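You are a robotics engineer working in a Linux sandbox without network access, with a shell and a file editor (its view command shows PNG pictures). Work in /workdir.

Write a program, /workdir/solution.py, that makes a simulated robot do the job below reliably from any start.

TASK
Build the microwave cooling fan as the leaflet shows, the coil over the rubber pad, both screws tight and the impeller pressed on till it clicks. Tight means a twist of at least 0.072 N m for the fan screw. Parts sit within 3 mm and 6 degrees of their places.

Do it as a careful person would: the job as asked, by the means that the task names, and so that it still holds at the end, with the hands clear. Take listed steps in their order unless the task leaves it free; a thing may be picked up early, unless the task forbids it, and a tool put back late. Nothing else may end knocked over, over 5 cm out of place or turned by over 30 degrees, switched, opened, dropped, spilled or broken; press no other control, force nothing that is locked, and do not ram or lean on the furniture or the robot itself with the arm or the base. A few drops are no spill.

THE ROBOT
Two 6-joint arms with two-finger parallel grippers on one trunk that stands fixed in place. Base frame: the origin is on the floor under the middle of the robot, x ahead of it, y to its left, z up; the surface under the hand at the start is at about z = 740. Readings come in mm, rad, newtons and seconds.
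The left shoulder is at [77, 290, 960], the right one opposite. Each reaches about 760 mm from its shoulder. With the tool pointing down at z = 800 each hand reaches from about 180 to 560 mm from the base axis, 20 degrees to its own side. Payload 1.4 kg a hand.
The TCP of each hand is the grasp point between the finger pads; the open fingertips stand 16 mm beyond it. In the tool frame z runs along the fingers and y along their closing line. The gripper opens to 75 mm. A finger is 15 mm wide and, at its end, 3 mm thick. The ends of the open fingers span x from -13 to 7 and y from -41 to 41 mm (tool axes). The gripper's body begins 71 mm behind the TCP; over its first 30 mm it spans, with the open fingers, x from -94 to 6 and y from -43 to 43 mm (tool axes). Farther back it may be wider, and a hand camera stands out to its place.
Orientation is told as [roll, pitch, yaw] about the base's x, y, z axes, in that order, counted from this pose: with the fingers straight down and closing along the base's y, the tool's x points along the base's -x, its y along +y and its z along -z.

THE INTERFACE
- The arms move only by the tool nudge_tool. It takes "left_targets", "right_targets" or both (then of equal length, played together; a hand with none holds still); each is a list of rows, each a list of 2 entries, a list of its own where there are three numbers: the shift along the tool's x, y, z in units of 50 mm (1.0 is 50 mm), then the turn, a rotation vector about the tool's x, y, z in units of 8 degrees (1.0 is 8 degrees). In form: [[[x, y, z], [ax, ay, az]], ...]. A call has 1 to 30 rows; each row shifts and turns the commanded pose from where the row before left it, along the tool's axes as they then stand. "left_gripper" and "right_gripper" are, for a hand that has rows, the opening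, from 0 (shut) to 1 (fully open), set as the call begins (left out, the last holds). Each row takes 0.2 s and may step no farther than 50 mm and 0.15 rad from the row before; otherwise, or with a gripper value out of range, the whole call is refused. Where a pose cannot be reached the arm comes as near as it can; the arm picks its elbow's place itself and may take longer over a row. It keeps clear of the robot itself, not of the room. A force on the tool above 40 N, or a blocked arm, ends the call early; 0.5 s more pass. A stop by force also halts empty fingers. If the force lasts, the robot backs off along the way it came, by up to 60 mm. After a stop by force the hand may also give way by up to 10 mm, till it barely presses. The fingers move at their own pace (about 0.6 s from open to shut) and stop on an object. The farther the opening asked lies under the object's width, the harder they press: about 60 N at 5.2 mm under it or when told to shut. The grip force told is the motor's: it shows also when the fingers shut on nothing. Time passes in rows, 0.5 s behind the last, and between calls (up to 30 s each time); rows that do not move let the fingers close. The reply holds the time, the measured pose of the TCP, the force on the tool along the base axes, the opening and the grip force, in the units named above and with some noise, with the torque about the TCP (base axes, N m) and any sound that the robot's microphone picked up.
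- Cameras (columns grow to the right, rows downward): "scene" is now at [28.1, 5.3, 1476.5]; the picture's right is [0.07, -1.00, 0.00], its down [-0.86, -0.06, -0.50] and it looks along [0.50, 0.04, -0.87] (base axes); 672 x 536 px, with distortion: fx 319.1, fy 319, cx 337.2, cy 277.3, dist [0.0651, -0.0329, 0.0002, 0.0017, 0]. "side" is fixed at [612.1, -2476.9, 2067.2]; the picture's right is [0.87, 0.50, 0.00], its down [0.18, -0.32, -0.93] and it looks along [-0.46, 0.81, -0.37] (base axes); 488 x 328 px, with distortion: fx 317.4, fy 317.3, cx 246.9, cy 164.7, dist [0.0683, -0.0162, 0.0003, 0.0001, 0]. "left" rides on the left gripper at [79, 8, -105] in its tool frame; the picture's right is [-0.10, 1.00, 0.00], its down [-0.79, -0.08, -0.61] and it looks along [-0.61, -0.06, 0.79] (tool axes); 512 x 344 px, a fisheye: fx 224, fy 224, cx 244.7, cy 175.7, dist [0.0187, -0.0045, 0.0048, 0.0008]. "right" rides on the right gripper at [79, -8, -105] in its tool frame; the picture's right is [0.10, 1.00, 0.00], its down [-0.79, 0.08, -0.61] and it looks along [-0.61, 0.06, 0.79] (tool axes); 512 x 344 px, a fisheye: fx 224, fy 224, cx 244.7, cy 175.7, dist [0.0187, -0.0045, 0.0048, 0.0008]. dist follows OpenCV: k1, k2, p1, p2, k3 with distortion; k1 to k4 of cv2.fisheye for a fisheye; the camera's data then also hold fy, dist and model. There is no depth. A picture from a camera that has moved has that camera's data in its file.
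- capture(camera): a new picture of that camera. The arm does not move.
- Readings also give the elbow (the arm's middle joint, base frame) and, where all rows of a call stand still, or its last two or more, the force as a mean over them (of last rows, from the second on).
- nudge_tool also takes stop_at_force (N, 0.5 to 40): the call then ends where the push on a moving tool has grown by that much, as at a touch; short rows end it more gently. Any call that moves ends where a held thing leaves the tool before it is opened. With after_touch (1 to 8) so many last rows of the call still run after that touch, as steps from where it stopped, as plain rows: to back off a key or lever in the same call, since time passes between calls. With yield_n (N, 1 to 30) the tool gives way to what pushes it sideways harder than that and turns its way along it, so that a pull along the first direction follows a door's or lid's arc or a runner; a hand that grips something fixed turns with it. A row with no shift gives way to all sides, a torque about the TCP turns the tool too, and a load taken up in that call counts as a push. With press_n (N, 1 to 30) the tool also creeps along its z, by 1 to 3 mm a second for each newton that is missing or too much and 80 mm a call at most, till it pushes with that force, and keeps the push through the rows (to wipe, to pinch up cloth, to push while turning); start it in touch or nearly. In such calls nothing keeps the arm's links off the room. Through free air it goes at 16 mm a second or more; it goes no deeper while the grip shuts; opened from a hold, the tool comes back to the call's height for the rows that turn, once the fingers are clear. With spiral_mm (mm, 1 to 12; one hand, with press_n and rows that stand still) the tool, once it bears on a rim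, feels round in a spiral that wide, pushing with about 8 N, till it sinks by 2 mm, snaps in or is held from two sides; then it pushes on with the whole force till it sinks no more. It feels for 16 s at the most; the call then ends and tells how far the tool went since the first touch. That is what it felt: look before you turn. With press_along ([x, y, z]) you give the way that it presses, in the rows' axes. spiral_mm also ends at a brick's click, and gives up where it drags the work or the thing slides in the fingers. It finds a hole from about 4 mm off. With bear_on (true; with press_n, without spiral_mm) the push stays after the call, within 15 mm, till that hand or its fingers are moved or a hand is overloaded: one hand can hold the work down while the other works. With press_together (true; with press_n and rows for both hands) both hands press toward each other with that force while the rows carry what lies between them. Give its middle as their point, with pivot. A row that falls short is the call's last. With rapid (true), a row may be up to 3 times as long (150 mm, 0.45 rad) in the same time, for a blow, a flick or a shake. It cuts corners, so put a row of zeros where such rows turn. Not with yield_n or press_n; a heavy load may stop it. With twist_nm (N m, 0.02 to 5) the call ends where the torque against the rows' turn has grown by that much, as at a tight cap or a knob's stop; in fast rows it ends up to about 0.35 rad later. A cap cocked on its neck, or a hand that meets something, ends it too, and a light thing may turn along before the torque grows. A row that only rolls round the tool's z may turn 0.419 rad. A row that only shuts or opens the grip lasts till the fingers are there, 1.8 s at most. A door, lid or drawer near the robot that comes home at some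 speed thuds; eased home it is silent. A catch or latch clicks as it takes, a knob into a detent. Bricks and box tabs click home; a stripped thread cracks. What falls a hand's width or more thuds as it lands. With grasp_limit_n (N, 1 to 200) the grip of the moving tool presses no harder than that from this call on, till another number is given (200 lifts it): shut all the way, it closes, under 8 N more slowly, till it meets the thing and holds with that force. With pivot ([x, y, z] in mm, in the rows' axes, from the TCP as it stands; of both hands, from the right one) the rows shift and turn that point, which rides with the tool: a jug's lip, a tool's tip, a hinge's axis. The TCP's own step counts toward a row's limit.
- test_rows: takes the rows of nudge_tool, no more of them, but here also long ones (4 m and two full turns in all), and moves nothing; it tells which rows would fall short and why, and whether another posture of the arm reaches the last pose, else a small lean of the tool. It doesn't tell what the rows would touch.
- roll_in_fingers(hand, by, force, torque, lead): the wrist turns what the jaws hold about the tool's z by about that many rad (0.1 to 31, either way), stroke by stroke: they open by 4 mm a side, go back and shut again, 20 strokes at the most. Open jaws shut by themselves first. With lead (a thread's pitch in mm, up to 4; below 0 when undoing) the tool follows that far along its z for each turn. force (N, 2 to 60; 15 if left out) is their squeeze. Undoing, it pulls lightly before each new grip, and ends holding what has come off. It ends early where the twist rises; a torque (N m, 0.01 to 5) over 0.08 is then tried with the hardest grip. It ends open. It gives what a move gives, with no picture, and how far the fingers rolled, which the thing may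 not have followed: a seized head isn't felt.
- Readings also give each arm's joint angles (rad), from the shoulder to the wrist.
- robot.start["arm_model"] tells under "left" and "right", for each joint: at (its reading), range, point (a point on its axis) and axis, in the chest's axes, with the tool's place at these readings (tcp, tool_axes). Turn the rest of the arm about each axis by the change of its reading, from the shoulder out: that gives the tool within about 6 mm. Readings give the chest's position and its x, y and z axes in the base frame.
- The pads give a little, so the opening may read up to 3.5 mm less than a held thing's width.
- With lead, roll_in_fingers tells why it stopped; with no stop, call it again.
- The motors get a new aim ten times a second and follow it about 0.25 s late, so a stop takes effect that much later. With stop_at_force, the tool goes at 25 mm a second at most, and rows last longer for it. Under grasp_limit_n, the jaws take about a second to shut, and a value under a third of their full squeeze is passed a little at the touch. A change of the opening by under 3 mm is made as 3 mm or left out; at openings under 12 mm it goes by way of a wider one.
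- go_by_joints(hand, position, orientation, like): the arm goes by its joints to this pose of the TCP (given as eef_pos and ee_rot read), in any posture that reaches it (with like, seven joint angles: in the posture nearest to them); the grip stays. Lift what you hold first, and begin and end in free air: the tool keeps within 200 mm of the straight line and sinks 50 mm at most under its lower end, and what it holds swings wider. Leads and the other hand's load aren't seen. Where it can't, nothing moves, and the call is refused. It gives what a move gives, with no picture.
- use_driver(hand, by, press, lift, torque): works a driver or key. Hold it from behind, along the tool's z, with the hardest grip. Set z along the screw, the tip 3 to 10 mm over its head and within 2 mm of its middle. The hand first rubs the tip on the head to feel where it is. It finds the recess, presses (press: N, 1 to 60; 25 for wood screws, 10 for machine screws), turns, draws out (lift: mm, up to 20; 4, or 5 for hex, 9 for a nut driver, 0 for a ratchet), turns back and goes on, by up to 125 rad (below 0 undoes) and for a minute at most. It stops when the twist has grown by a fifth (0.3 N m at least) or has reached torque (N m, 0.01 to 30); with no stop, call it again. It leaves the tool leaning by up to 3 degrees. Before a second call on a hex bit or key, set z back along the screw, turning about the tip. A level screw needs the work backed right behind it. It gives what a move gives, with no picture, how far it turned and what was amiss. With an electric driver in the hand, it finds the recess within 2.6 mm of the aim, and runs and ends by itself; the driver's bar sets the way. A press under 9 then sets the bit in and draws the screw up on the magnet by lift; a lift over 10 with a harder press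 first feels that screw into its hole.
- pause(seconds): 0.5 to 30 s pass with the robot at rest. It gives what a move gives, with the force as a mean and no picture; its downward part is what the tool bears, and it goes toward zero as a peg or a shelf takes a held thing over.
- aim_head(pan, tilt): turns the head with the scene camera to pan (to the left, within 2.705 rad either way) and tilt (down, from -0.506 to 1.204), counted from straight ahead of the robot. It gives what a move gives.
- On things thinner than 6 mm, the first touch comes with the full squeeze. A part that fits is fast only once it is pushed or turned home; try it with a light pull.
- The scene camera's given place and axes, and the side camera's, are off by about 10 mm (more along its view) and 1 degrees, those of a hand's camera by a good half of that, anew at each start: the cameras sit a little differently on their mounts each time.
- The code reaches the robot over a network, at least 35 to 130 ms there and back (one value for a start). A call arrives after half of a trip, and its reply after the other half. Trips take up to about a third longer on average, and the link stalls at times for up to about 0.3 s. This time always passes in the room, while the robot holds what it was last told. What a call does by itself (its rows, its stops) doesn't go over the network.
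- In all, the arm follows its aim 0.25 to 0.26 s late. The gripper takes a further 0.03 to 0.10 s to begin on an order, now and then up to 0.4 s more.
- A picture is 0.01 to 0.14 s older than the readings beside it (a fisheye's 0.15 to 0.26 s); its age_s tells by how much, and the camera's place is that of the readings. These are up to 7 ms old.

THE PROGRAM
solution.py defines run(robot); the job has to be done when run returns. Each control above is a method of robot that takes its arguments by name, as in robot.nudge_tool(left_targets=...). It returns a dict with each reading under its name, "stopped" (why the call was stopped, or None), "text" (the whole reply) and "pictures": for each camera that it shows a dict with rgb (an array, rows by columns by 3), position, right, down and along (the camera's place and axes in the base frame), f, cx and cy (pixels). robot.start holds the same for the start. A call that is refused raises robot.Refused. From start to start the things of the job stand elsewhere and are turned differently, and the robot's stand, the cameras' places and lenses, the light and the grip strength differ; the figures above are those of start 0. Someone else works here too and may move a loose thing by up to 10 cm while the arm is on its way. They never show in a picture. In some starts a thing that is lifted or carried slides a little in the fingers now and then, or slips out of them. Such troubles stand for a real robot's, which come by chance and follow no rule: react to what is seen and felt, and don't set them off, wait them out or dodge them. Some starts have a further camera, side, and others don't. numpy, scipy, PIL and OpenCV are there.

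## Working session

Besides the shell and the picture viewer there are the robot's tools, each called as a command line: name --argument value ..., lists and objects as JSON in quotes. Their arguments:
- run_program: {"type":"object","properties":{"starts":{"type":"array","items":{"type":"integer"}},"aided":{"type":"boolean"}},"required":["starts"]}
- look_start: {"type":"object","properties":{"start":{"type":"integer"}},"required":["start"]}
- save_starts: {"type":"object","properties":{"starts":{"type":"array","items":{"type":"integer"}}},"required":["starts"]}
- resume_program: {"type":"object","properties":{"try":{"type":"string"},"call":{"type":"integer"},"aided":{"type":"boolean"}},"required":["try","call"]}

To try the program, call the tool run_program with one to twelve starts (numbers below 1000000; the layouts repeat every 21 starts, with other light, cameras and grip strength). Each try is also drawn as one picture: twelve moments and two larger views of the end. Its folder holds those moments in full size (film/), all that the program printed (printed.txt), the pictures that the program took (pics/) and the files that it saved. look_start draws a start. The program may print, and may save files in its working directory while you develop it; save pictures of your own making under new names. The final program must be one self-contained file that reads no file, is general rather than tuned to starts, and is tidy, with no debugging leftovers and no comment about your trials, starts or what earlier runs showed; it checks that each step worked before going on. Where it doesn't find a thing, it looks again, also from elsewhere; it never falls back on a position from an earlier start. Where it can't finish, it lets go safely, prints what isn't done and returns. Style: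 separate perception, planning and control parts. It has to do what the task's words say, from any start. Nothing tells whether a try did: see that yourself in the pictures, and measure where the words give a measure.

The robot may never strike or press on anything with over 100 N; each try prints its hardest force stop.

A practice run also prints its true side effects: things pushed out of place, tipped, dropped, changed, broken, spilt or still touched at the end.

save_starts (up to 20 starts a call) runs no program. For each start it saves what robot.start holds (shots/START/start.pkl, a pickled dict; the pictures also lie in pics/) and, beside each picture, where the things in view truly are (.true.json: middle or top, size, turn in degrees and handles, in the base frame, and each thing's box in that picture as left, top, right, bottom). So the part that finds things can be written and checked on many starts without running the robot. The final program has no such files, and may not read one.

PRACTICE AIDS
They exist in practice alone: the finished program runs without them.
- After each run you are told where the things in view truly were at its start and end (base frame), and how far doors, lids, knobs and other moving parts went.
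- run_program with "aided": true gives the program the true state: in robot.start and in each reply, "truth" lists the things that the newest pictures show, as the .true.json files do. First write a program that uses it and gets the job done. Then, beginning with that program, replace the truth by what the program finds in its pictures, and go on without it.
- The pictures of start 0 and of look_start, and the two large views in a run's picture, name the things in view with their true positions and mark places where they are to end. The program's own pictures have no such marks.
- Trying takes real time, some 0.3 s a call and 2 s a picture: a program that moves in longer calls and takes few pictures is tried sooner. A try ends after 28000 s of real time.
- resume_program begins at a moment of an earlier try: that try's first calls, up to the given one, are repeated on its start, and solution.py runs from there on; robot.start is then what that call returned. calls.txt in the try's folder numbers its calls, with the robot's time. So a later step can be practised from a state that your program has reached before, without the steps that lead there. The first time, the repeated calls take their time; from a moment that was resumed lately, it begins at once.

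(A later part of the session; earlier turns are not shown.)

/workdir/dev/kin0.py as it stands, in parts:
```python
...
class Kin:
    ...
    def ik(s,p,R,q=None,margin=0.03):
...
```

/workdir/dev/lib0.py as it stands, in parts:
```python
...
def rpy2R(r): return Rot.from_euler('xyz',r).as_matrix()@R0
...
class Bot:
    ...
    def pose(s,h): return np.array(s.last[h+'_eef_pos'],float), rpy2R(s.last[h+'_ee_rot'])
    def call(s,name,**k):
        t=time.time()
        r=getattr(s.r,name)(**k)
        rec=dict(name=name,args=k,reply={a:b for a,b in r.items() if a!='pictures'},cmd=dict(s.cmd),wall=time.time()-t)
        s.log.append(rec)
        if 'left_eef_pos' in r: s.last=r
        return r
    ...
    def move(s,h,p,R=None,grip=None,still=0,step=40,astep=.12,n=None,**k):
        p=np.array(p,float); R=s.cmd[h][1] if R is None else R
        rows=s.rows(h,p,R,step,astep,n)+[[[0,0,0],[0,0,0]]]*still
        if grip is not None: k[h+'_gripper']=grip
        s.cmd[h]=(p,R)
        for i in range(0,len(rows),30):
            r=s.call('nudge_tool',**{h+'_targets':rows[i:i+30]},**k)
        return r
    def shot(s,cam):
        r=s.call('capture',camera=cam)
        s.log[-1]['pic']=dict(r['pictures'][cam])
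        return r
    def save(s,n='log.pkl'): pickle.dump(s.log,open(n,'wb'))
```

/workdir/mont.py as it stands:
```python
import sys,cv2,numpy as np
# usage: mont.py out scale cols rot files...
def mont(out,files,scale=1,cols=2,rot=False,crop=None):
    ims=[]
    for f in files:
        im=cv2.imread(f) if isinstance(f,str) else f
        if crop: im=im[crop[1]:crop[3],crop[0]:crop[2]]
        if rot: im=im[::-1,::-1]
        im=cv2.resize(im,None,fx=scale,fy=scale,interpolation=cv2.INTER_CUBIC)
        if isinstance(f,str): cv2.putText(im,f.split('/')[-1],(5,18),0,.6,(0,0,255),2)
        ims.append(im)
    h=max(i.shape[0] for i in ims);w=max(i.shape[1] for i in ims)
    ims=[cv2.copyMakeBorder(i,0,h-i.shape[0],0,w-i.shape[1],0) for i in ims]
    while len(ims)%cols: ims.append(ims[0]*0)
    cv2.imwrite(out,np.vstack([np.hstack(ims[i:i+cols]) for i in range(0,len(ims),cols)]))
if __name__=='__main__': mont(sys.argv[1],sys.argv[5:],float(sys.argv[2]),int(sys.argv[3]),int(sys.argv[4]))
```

View /workdir/v/a.png

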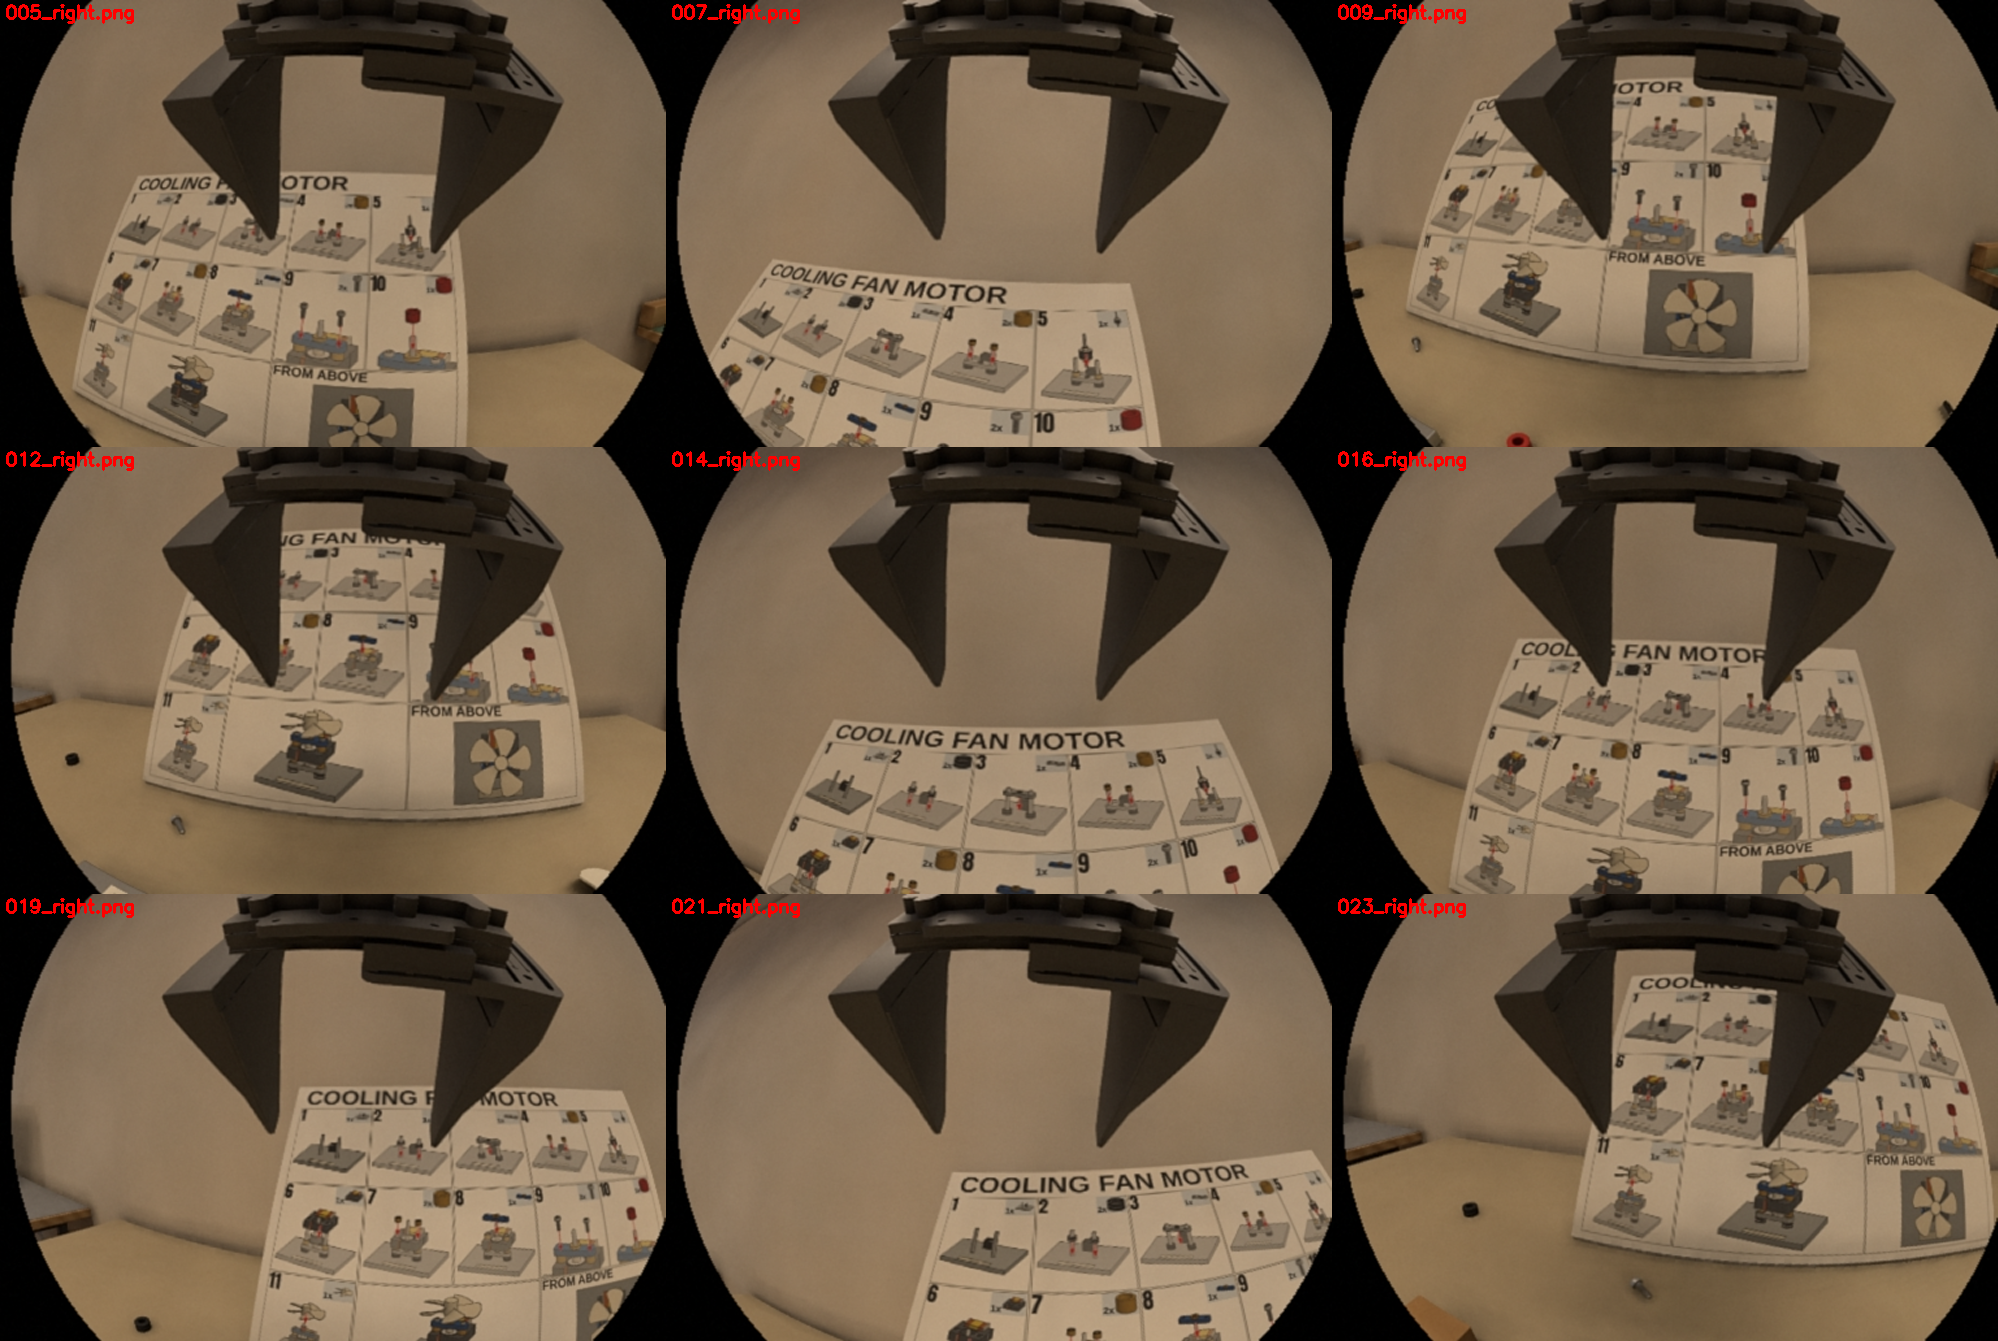

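View /workdir/v/b.png

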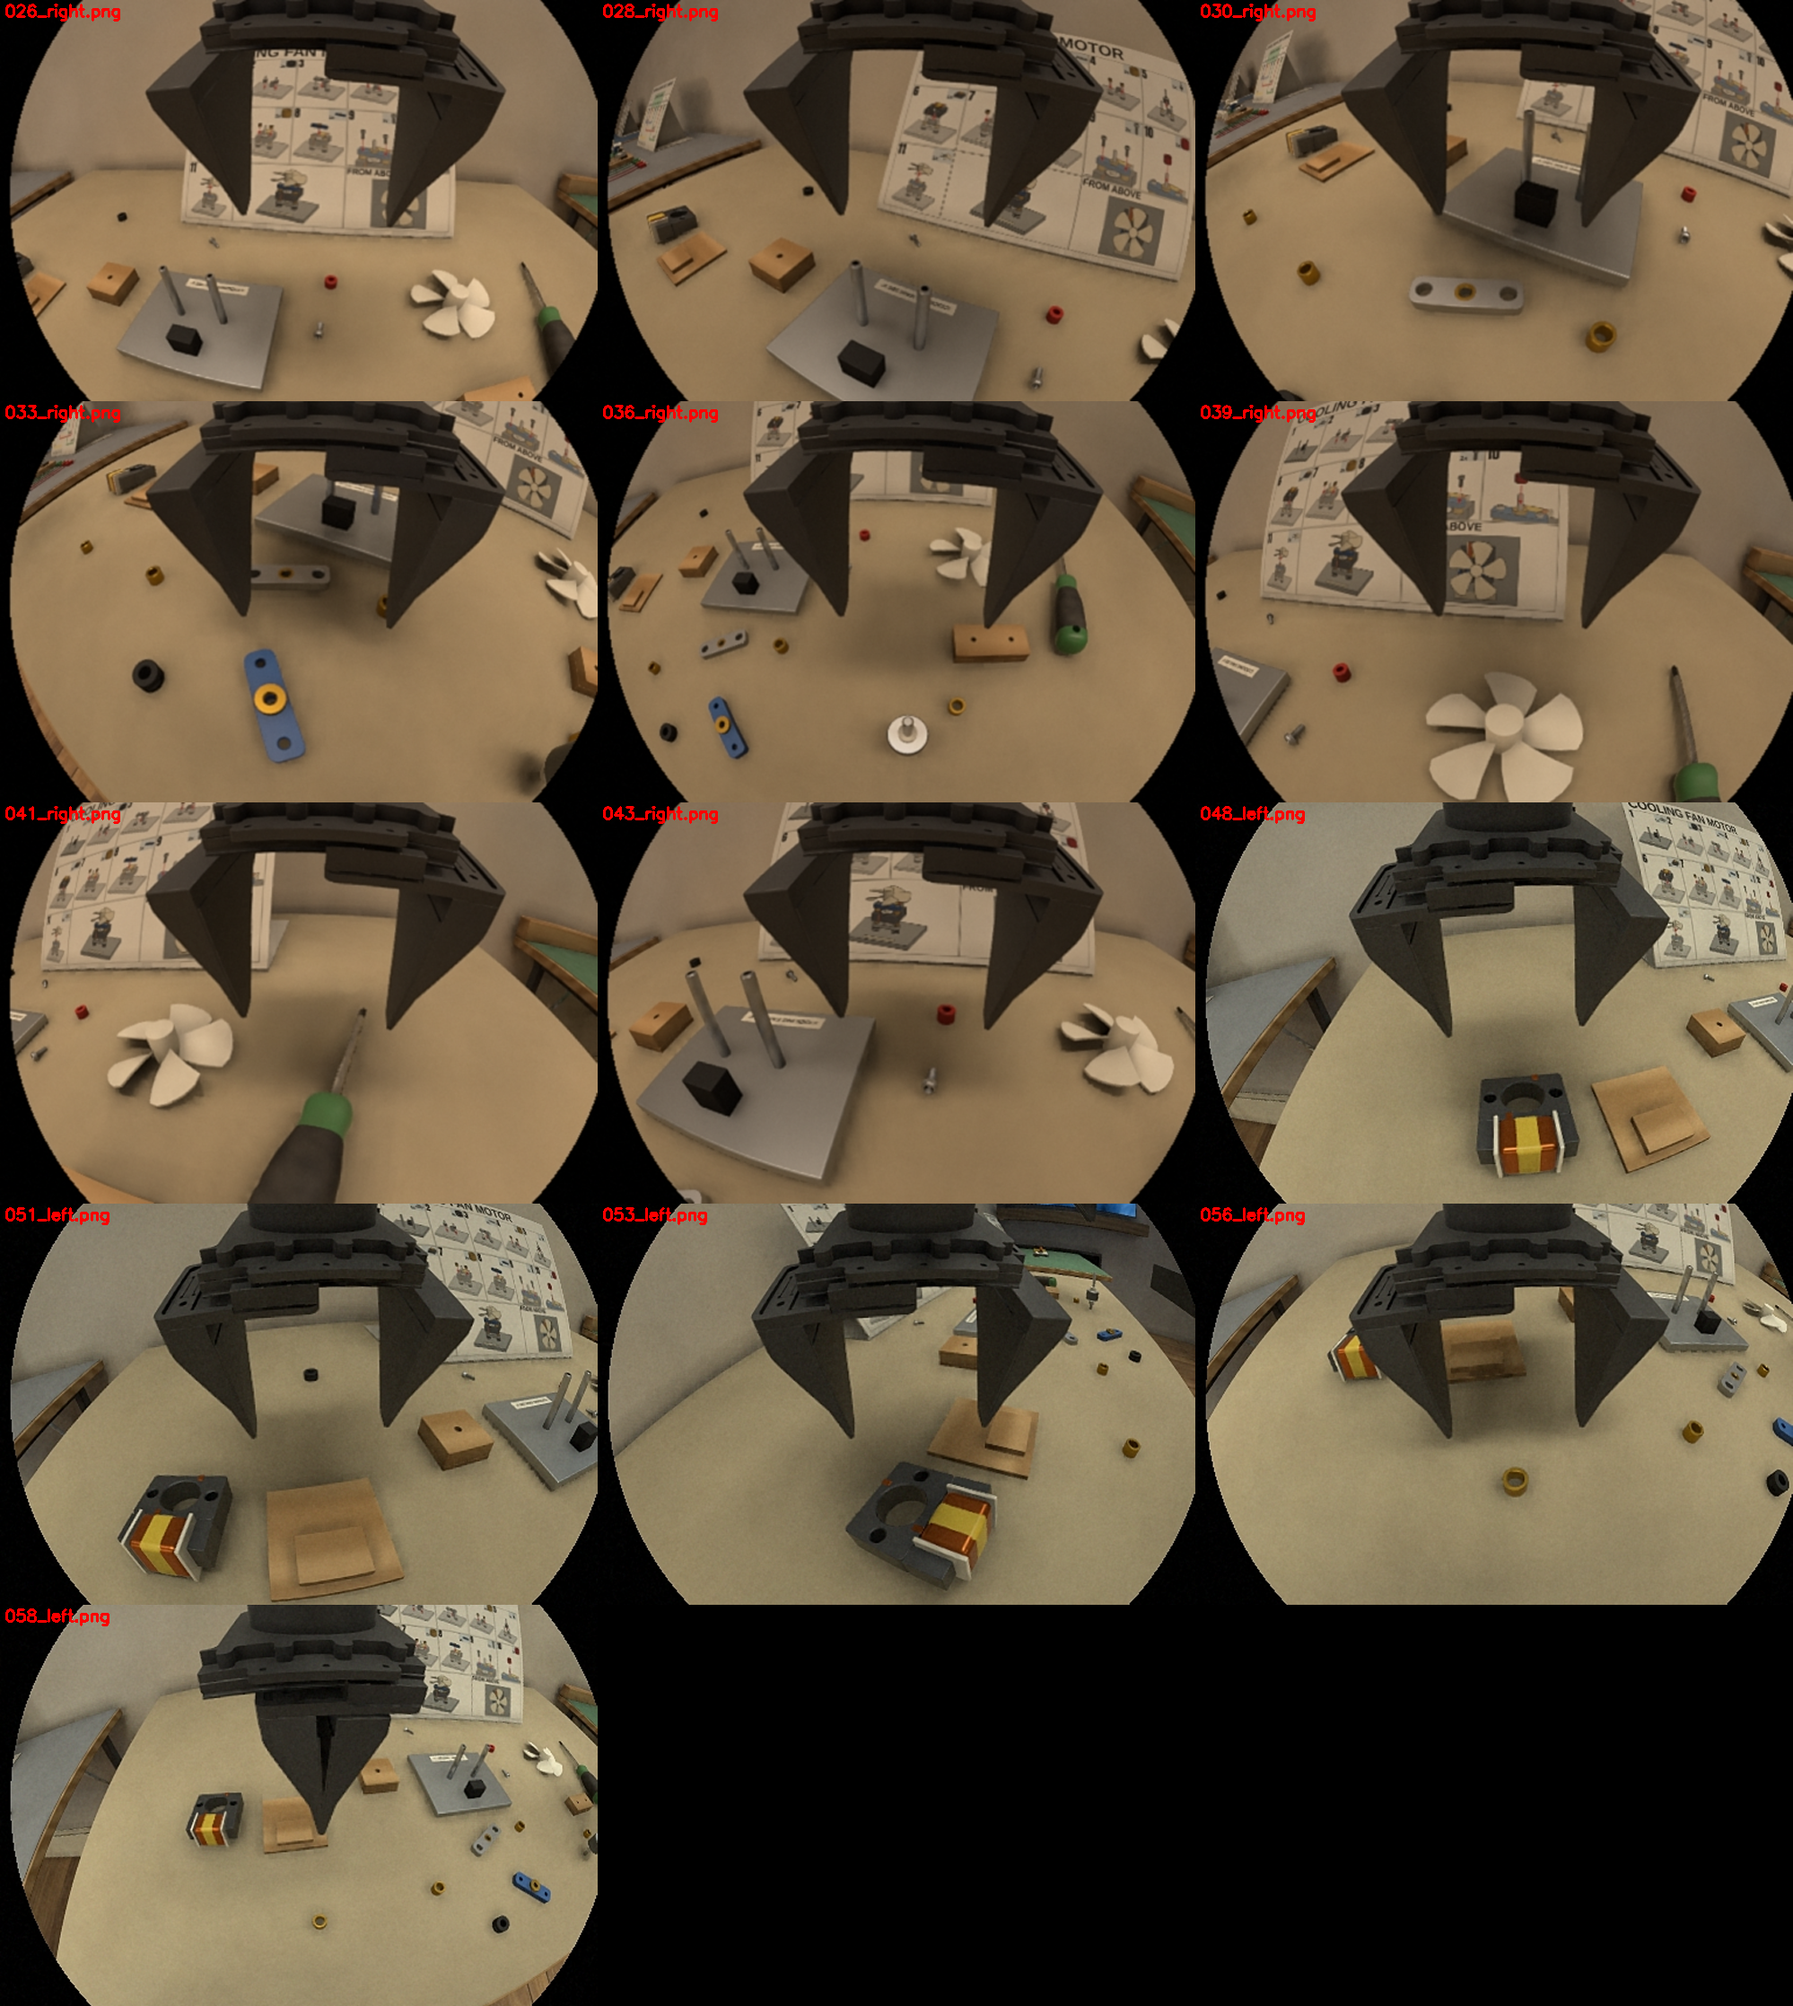

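```bash
cd /workdir; python3 -c "
from mont import *
P='runs/005_start0/pics/'
def c(f,x0,y0,x1,y1,s=4):
    im=cv2.imread(P+f)[::-1,::-1][y0:y1,x0:x1].astype(np.float32); im=np.clip(im/np.percentile(im,97,axis=(0,1))*240,0,255).astype(np.uint8)
    return cv2.resize(im,None,fx=s,fy=s,interpolation=cv2.INTER_CUBIC)
mont('v/a.png',[c('021_right.png',205,205,455,344),c('014_right.png',200,205,450,344),c('019_right.png',205,190,455,329),c('005_right.png',120,170,370,309),c('012_right.png',150,160,400,299),c('023_right.png',180,130,430,269)],1,2)
"
```

```text
(no output)
```

View /workdir/v/a.png

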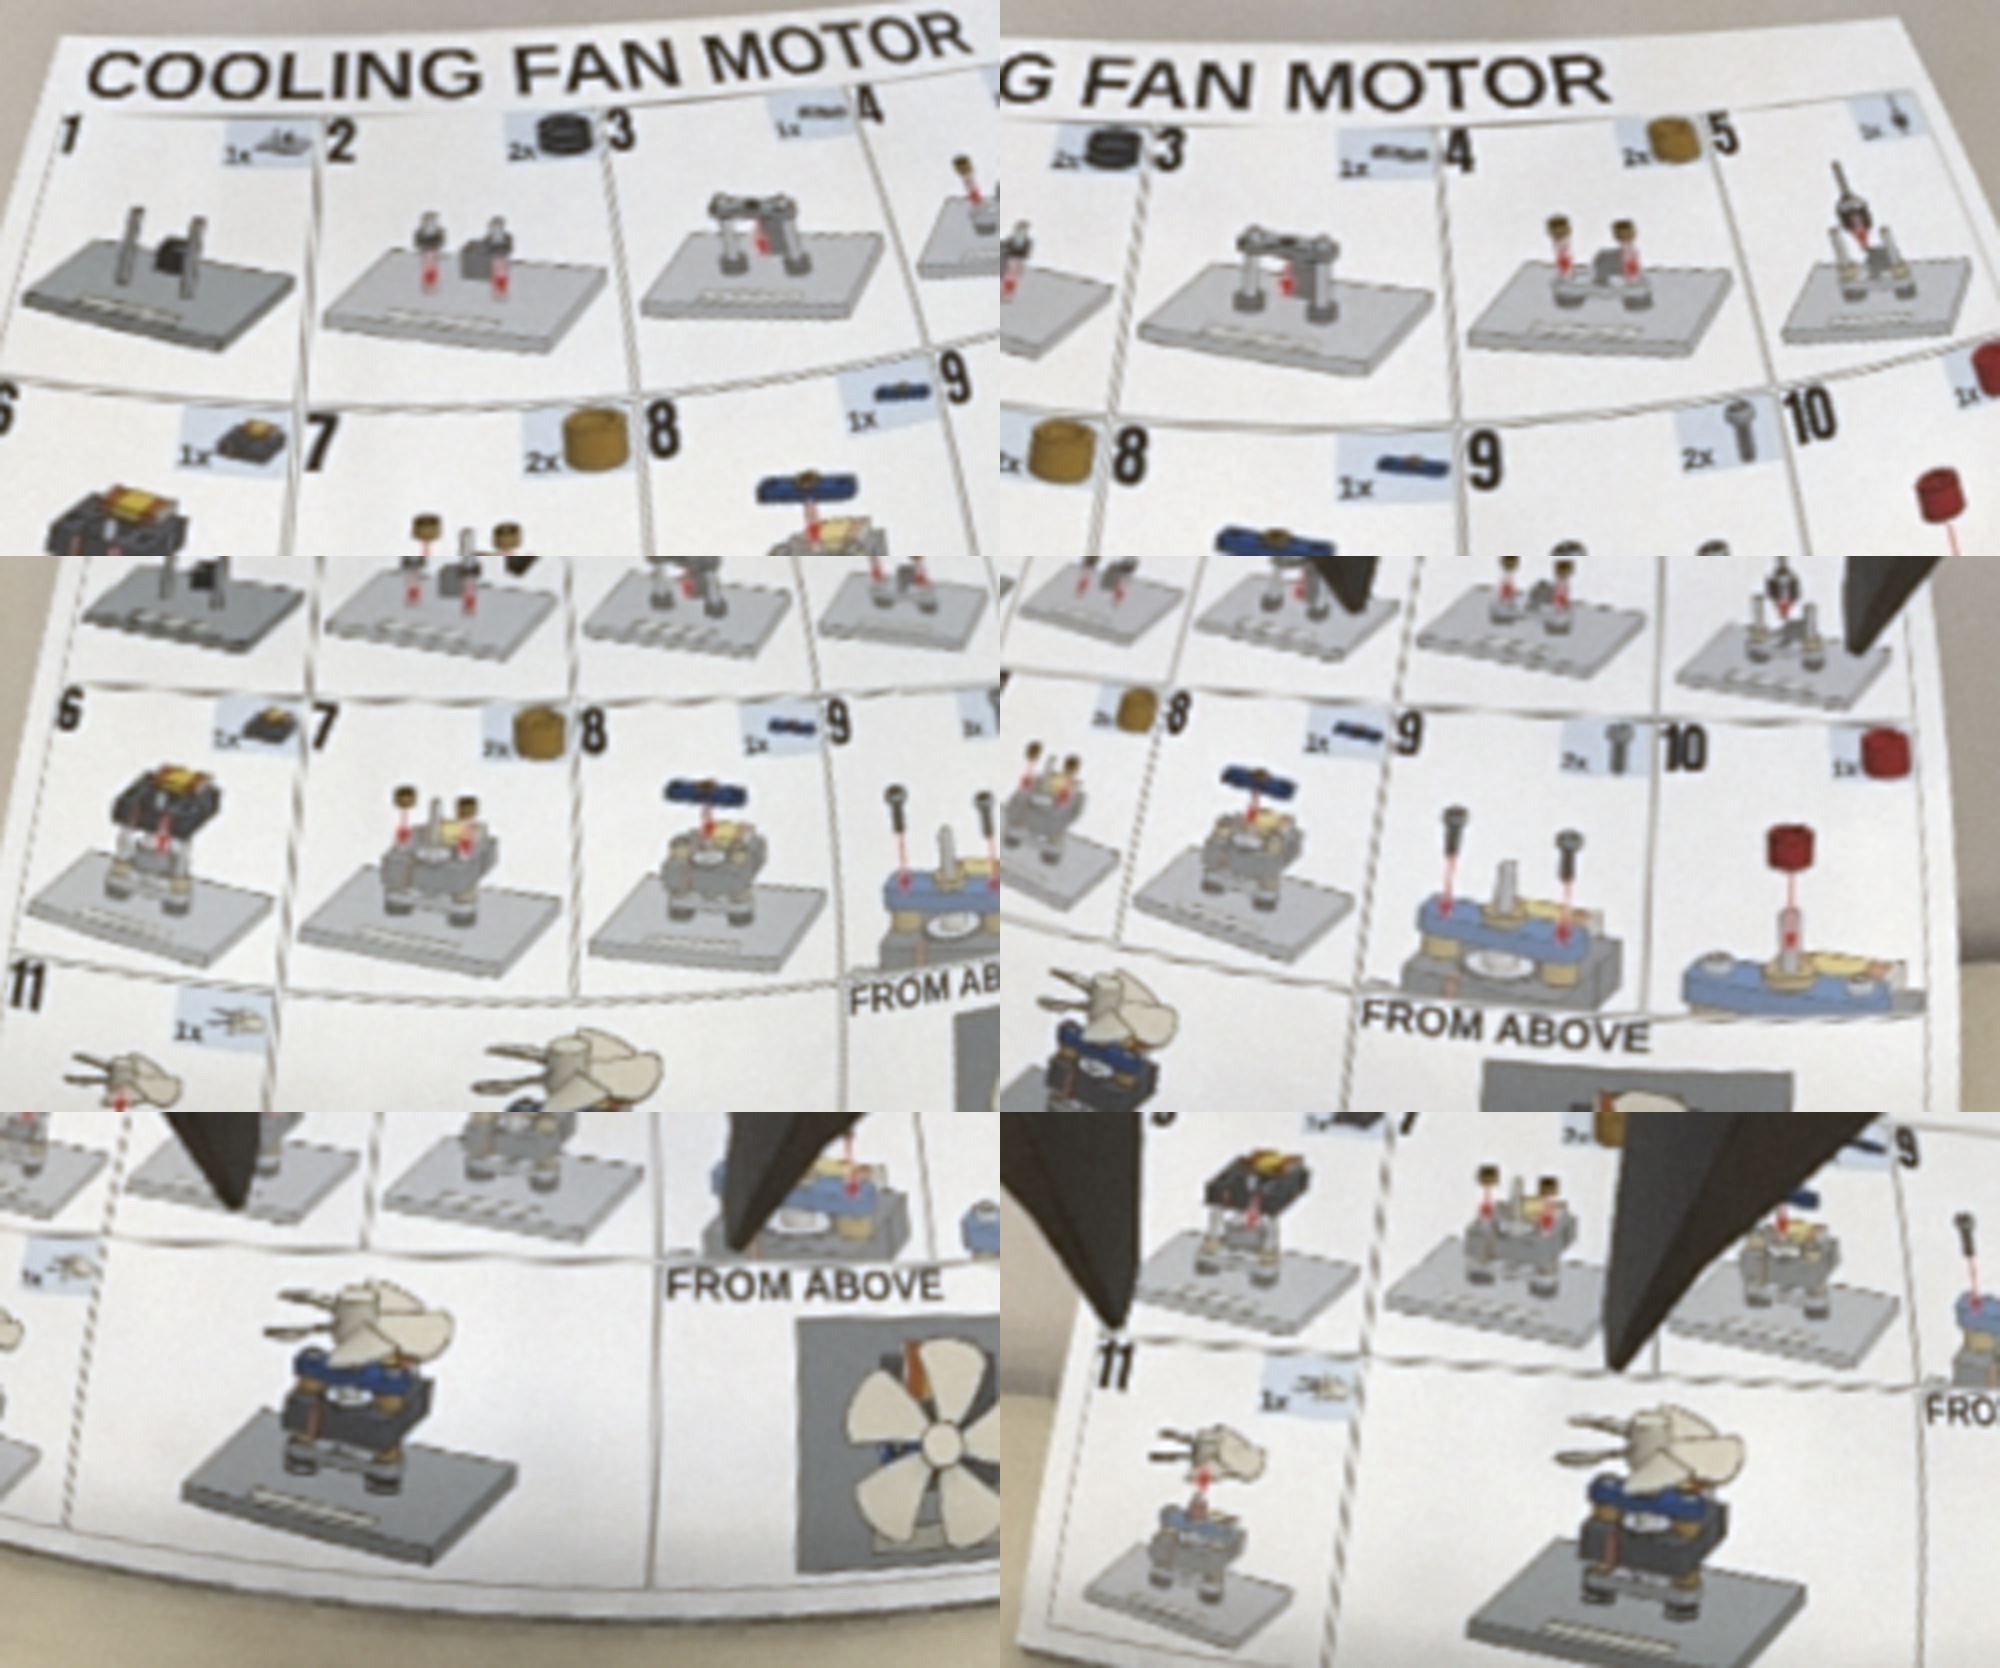

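```bash
cd /workdir
cat > dev/e1.py <<'E'
def run(robot):
    import os
    t0=time.time()
    b=Bot(robot); K={h:Kin(robot.start,h) for h in('left','right')}
    b.log.append(dict(name='start',reply={a:v for a,v in robot.start.items() if a!='pictures'},cmd=dict(b.cmd),pics=robot.start['pictures']))
    rng=np.random.default_rng(int(robot.start['left_eef_pos'][0]*10))
    base=[t for t in robot.start['truth'] if t['name']=='fan base'][0]['centre']
    h='right' if base[1]<10 else 'left'; o='left' if h=='right' else 'right'; sg=1 if h=='left' else -1
    b.move(o,[250,-sg*400,1000],rpy2R([0,0,0]))
    S=np.array([60,300*sg]); az=np.arctan2(*(np.array(base[:2])-S)[::-1])
    n=0
    while n<26:
        R=rpy2R([rng.uniform(-.35,.35),rng.uniform(-.5,.15),az+rng.uniform(-1.4,1.4)])
        d=R@np.array([-.25+rng.uniform(-.2,.2),rng.uniform(-.3,.3),1]); 
        cam=np.array([base[0],base[1],760])-d*(rng.uniform(200,290))
        p=cam-R@np.array([79,0,-105.])
        q,e=K[h].ik(p,R,margin=.1)
        if e>1 or p[2]<865 or p[0]>620: continue
        ok=True
        p0,Rc=b.cmd[h]; rv=Rot.from_matrix(Rc.T@R).as_rotvec()
        for f in(.25,.5,.75):
            if K[h].ik(p0+(p-p0)*f,Rc@Rot.from_rotvec(rv*f).as_matrix(),margin=.05)[1]>1: ok=False
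        if not ok: continue
        r=b.move(h,p,R,still=2); b.shot(h); n+=1
        if 'reach' in r['text'] or r['stopped']: print('!!',r['text'])
    # small steps
    p=np.r_[S+np.array([np.cos(az),np.sin(az)])*470,880]; R=rpy2R([0,-.3,az])
    b.move(h,p,R,still=2)
    for ax in range(3):
        for s in [3]*6+[-3]*10+[3]*4:
            p=p+np.eye(3)[ax]*s; b.move(h,p,R)
    for i in range(3): b.call('pause',seconds=1.0)
    b.save(); print('wall',t0,time.time(),os.getpid(),os.cpu_count())
E
cat dev/lib0.py dev/kin0.py dev/e1.py > solution.py
```

```text
(no output)
```

run_program --starts '[0,1,11,13]' --aided true

```text
start 0: the program ran to its end; ended at 124 s after 117 calls; force stops 0; side effects: none; picture: runs/006_start0/film.png
truly, at the start (base frame, mm): fan base middle [529.0, -91.0, 776.0], turned 88.0 degrees; rubber grommet middle [321.0, -45.0, 745.0], turned 178.0 degrees; brass spacer middle [433.0, -152.0, 745.0], turned -34.0 degrees; brass spacer middle [373.0, 146.0, 745.0], turned -84.0 degrees; rubber grommet middle [701.0, 143.0, 745.0], turned 179.0 degrees; brass spacer middle [384.0, -315.0, 745.0], turned 168.0 degrees; brass spacer middle [383.0, 16.0, 745.0], turned 168.0 degrees; flat bearing bridge middle [427.0, -80.0, 744.0], turned 115.0 degrees; fan rotor middle [355.0, -276.0, 781.0], turned -178.0 degrees; fan stator middle [508.0, 253.0, 754.0], turned 85.0 degrees; blue bearing bridge middle [346.0, -117.0, 746.0], turned 45.0 degrees; thrust collar middle [601.0, -213.0, 745.0], turned 164.0 degrees; fan impeller middle [564.0, -348.0, 753.0], turned -85.0 degrees; stator rest middle [496.0, 160.0, 745.0], turned -90.0 degrees; fan screw block middle [442.0, -350.0, 748.0], turned -90.0 degrees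; rotor block middle [552.0, 40.0, 749.0], turned -90.0 degrees
truly, at the end (base frame, mm): fan base middle [529.0, -91.0, 776.0], turned 88.0 degrees; rubber grommet middle [321.0, -45.0, 745.0], turned 178.0 degrees; brass spacer middle [433.0, -152.0, 745.0], turned -34.0 degrees; brass spacer middle [373.0, 146.0, 745.0], turned -84.0 degrees; rubber grommet middle [701.0, 143.0, 745.0], turned 179.0 degrees; brass spacer middle [384.0, -315.0, 745.0], turned 168.0 degrees; brass spacer middle [383.0, 16.0, 745.0], turned 168.0 degrees; flat bearing bridge middle [427.0, -80.0, 744.0], turned 115.0 degrees; fan rotor middle [355.0, -276.0, 781.0], turned -178.0 degrees; fan stator middle [508.0, 253.0, 754.0], turned 85.0 degrees; blue bearing bridge middle [346.0, -117.0, 746.0], turned 45.0 degrees; thrust collar middle [601.0, -213.0, 745.0], turned 164.0 degrees; fan impeller middle [564.0, -348.0, 753.0], turned -85.0 degrees; fan screw middle [538.0, -202.0, 744.0], turned -9.0 degrees; rotor block middle [552.0, 40.0, 749.0], turned -90.0 degrees; fan screw block middle [442.0, -350.0, 748.0], turned -90.0 degrees
wall 1798193851.0277147 1798193992.5401685 1427 2

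start 1: the program ran to its end; ended at 138 s after 117 calls; force stops 0; side effects: none; picture: runs/006_start1/film.png
truly, at the start (base frame, mm): fan base middle [462.0, -37.0, 776.0], turned -91.0 degrees; rubber grommet middle [271.0, -81.0, 745.0], turned -16.0 degrees; brass spacer middle [360.0, -179.0, 745.0], turned -62.0 degrees; brass spacer middle [370.0, 218.0, 745.0], turned 91.0 degrees; rubber grommet middle [249.0, -10.0, 745.0], turned -174.0 degrees; brass spacer middle [370.0, 108.0, 745.0], turned 52.0 degrees; brass spacer middle [272.0, 249.0, 745.0], turned 45.0 degrees; flat bearing bridge middle [350.0, 290.0, 744.0], turned -164.0 degrees; fan rotor middle [305.0, 163.0, 781.0], turned 53.0 degrees; fan stator middle [338.0, -3.0, 754.0], turned 166.0 degrees; blue bearing bridge middle [231.0, 125.0, 746.0], turned -88.0 degrees; thrust collar middle [333.0, -88.0, 745.0], turned -10.0 degrees; fan impeller middle [523.0, -188.0, 753.0], turned 81.0 degrees; fan screw middle [369.0, -134.0, 744.0], turned -176.0 degrees; fan screw middle [428.0, -185.0, 744.0], turned 96.0 degrees; stator rest middle [446.0, 260.0, 745.0], turned -90.0 degrees
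truly, at the end (base frame, mm): fan base middle [462.0, -37.0, 776.0], turned -91.0 degrees; rubber grommet middle [271.0, -81.0, 745.0], turned -16.0 degrees; brass spacer middle [360.0, -179.0, 745.0], turned -62.0 degrees; brass spacer middle [370.0, 218.0, 745.0], turned 91.0 degrees; rubber grommet middle [249.0, -10.0, 745.0], turned -174.0 degrees; brass spacer middle [370.0, 108.0, 745.0], turned 52.0 degrees; brass spacer middle [272.0, 249.0, 745.0], turned 45.0 degrees; flat bearing bridge middle [350.0, 290.0, 744.0], turned -164.0 degrees; fan rotor middle [305.0, 163.0, 781.0], turned 53.0 degrees; fan stator middle [338.0, -3.0, 754.0], turned 166.0 degrees; blue bearing bridge middle [231.0, 125.0, 746.0], turned -88.0 degrees; thrust collar middle [333.0, -88.0, 745.0], turned -10.0 degrees; fan impeller middle [523.0, -188.0, 753.0], turned 81.0 degrees; fan screw middle [369.0, -134.0, 744.0], turned -176.0 degrees; fan screw middle [428.0, -185.0, 744.0], turned 96.0 degrees; rotor block middle [502.0, 140.0, 749.0], turned -90.0 degrees
wall 1798193850.4951503 1798194005.166447 1419 2

start 11: the program ran to its end; ended at 133 s after 117 calls; force stops 0; side effects: none; picture: runs/006_start11/film.png
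truly, at the start (base frame, mm): fan base middle [341.0, 111.0, 776.0], turned 6.0 degrees; rubber grommet middle [514.0, 247.0, 745.0], turned -45.0 degrees; brass spacer middle [266.0, -97.0, 745.0], turned 13.0 degrees; brass spacer middle [462.0, 84.0, 745.0], turned 152.0 degrees; rubber grommet middle [377.0, 3.0, 745.0], turned -102.0 degrees; brass spacer middle [534.0, 127.0, 745.0], turned 6.0 degrees; brass spacer middle [194.0, 207.0, 745.0], turned -71.0 degrees; flat bearing bridge middle [332.0, 247.0, 744.0], turned -139.0 degrees; fan rotor middle [214.0, 311.0, 781.0], turned 121.0 degrees; fan stator middle [325.0, 467.0, 754.0], turned -12.0 degrees; blue bearing bridge middle [539.0, 66.0, 746.0], turned -31.0 degrees; thrust collar middle [208.0, 19.0, 745.0], turned 150.0 degrees; fan impeller middle [494.0, -123.0, 753.0], turned -87.0 degrees; fan screw middle [265.0, -38.0, 744.0], turned 50.0 degrees; stator rest middle [396.0, 360.0, 745.0], turned -90.0 degrees; fan screw block middle [342.0, -150.0, 748.0], turned -90.0 degrees
truly, at the end (base frame, mm): fan base middle [341.0, 111.0, 776.0], turned 6.0 degrees; rubber grommet middle [514.0, 247.0, 745.0], turned -45.0 degrees; brass spacer middle [266.0, -97.0, 745.0], turned 13.0 degrees; brass spacer middle [462.0, 84.0, 745.0], turned 152.0 degrees; rubber grommet middle [377.0, 3.0, 745.0], turned -102.0 degrees; brass spacer middle [534.0, 127.0, 745.0], turned 6.0 degrees; brass spacer middle [194.0, 207.0, 745.0], turned -71.0 degrees; flat bearing bridge middle [332.0, 247.0, 744.0], turned -139.0 degrees; fan rotor middle [214.0, 311.0, 781.0], turned 121.0 degrees; fan stator middle [325.0, 467.0, 754.0], turned -12.0 degrees; blue bearing bridge middle [539.0, 66.0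, 746.0], turned -31.0 degrees; thrust collar middle [208.0, 19.0, 745.0], turned 150.0 degrees; fan impeller middle [494.0, -123.0, 753.0], turned -87.0 degrees; fan screw middle [464.0, 121.0, 744.0], turned -10.0 degrees; fan screw middle [265.0, -38.0, 744.0], turned 50.0 degrees; rotor block middle [452.0, 240.0, 749.0], turned -90.0 degrees
wall 1798193853.5710618 1798194002.5808716 1443 2

start 13: the program ran to its end; ended at 139 s after 117 calls; force stops 0; side effects: none; picture: runs/006_start13/film.png
truly, at the start (base frame, mm): fan base middle [441.0, 102.0, 776.0], turned 147.0 degrees; rubber grommet middle [407.0, 348.0, 745.0], turned 50.0 degrees; brass spacer middle [314.0, 175.0, 745.0], turned 25.0 degrees; brass spacer middle [458.0, -48.0, 745.0], turned 35.0 degrees; rubber grommet middle [303.0, 123.0, 745.0], turned 11.0 degrees; brass spacer middle [421.0, 409.0, 745.0], turned 100.0 degrees; flat bearing bridge middle [625.0, 103.0, 744.0], turned -93.0 degrees; fan rotor middle [345.0, 375.0, 781.0], turned -74.0 degrees; fan stator middle [449.0, 264.0, 754.0], turned -16.0 degrees; blue bearing bridge middle [346.0, -30.0, 746.0], turned 4.0 degrees; thrust collar middle [326.0, 217.0, 745.0], turned 177.0 degrees; fan impeller middle [593.0, -80.0, 753.0], turned -106.0 degrees; fan screw middle [341.0, -138.0, 743.0], turned -89.0 degrees; stator rest middle [496.0, 360.0, 745.0], turned -90.0 degrees; rotor block middle [552.0, 240.0, 749.0], turned -90.0 degrees; fan screw block middle [442.0, -150.0, 748.0], turned -90.0 degrees
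truly, at the end (base frame, mm): fan base middle [441.0, 102.0, 776.0], turned 147.0 degrees; rubber grommet middle [407.0, 348.0, 745.0], turned 50.0 degrees; brass spacer middle [314.0, 175.0, 745.0], turned 25.0 degrees; brass spacer middle [458.0, -48.0, 745.0], turned 35.0 degrees; rubber grommet middle [303.0, 123.0, 745.0], turned 11.0 degrees; brass spacer middle [421.0, 409.0, 745.0], turned 100.0 degrees; brass spacer middle [616.0, 274.0, 745.0], turned 126.0 degrees; flat bearing bridge middle [625.0, 103.0, 744.0], turned -93.0 degrees; fan rotor middle [345.0, 375.0, 781.0], turned -74.0 degrees; fan stator middle [449.0, 264.0, 754.0], turned -16.0 degrees; blue bearing bridge middle [346.0, -30.0, 746.0], turned 4.0 degrees; thrust collar middle [326.0, 217.0, 745.0], turned 177.0 degrees; fan impeller middle [593.0, -80.0, 753.0], turned -106.0 degrees; fan screw middle [341.0, -138.0, 743.0], turned -89.0 degrees; rotor block middle [552.0, 240.0, 749.0], turned -90.0 degrees; fan screw block middle [442.0, -150.0, 748.0], turned -90.0 degrees
wall 1798193853.4338853 1798194006.5343776 1439 2
```

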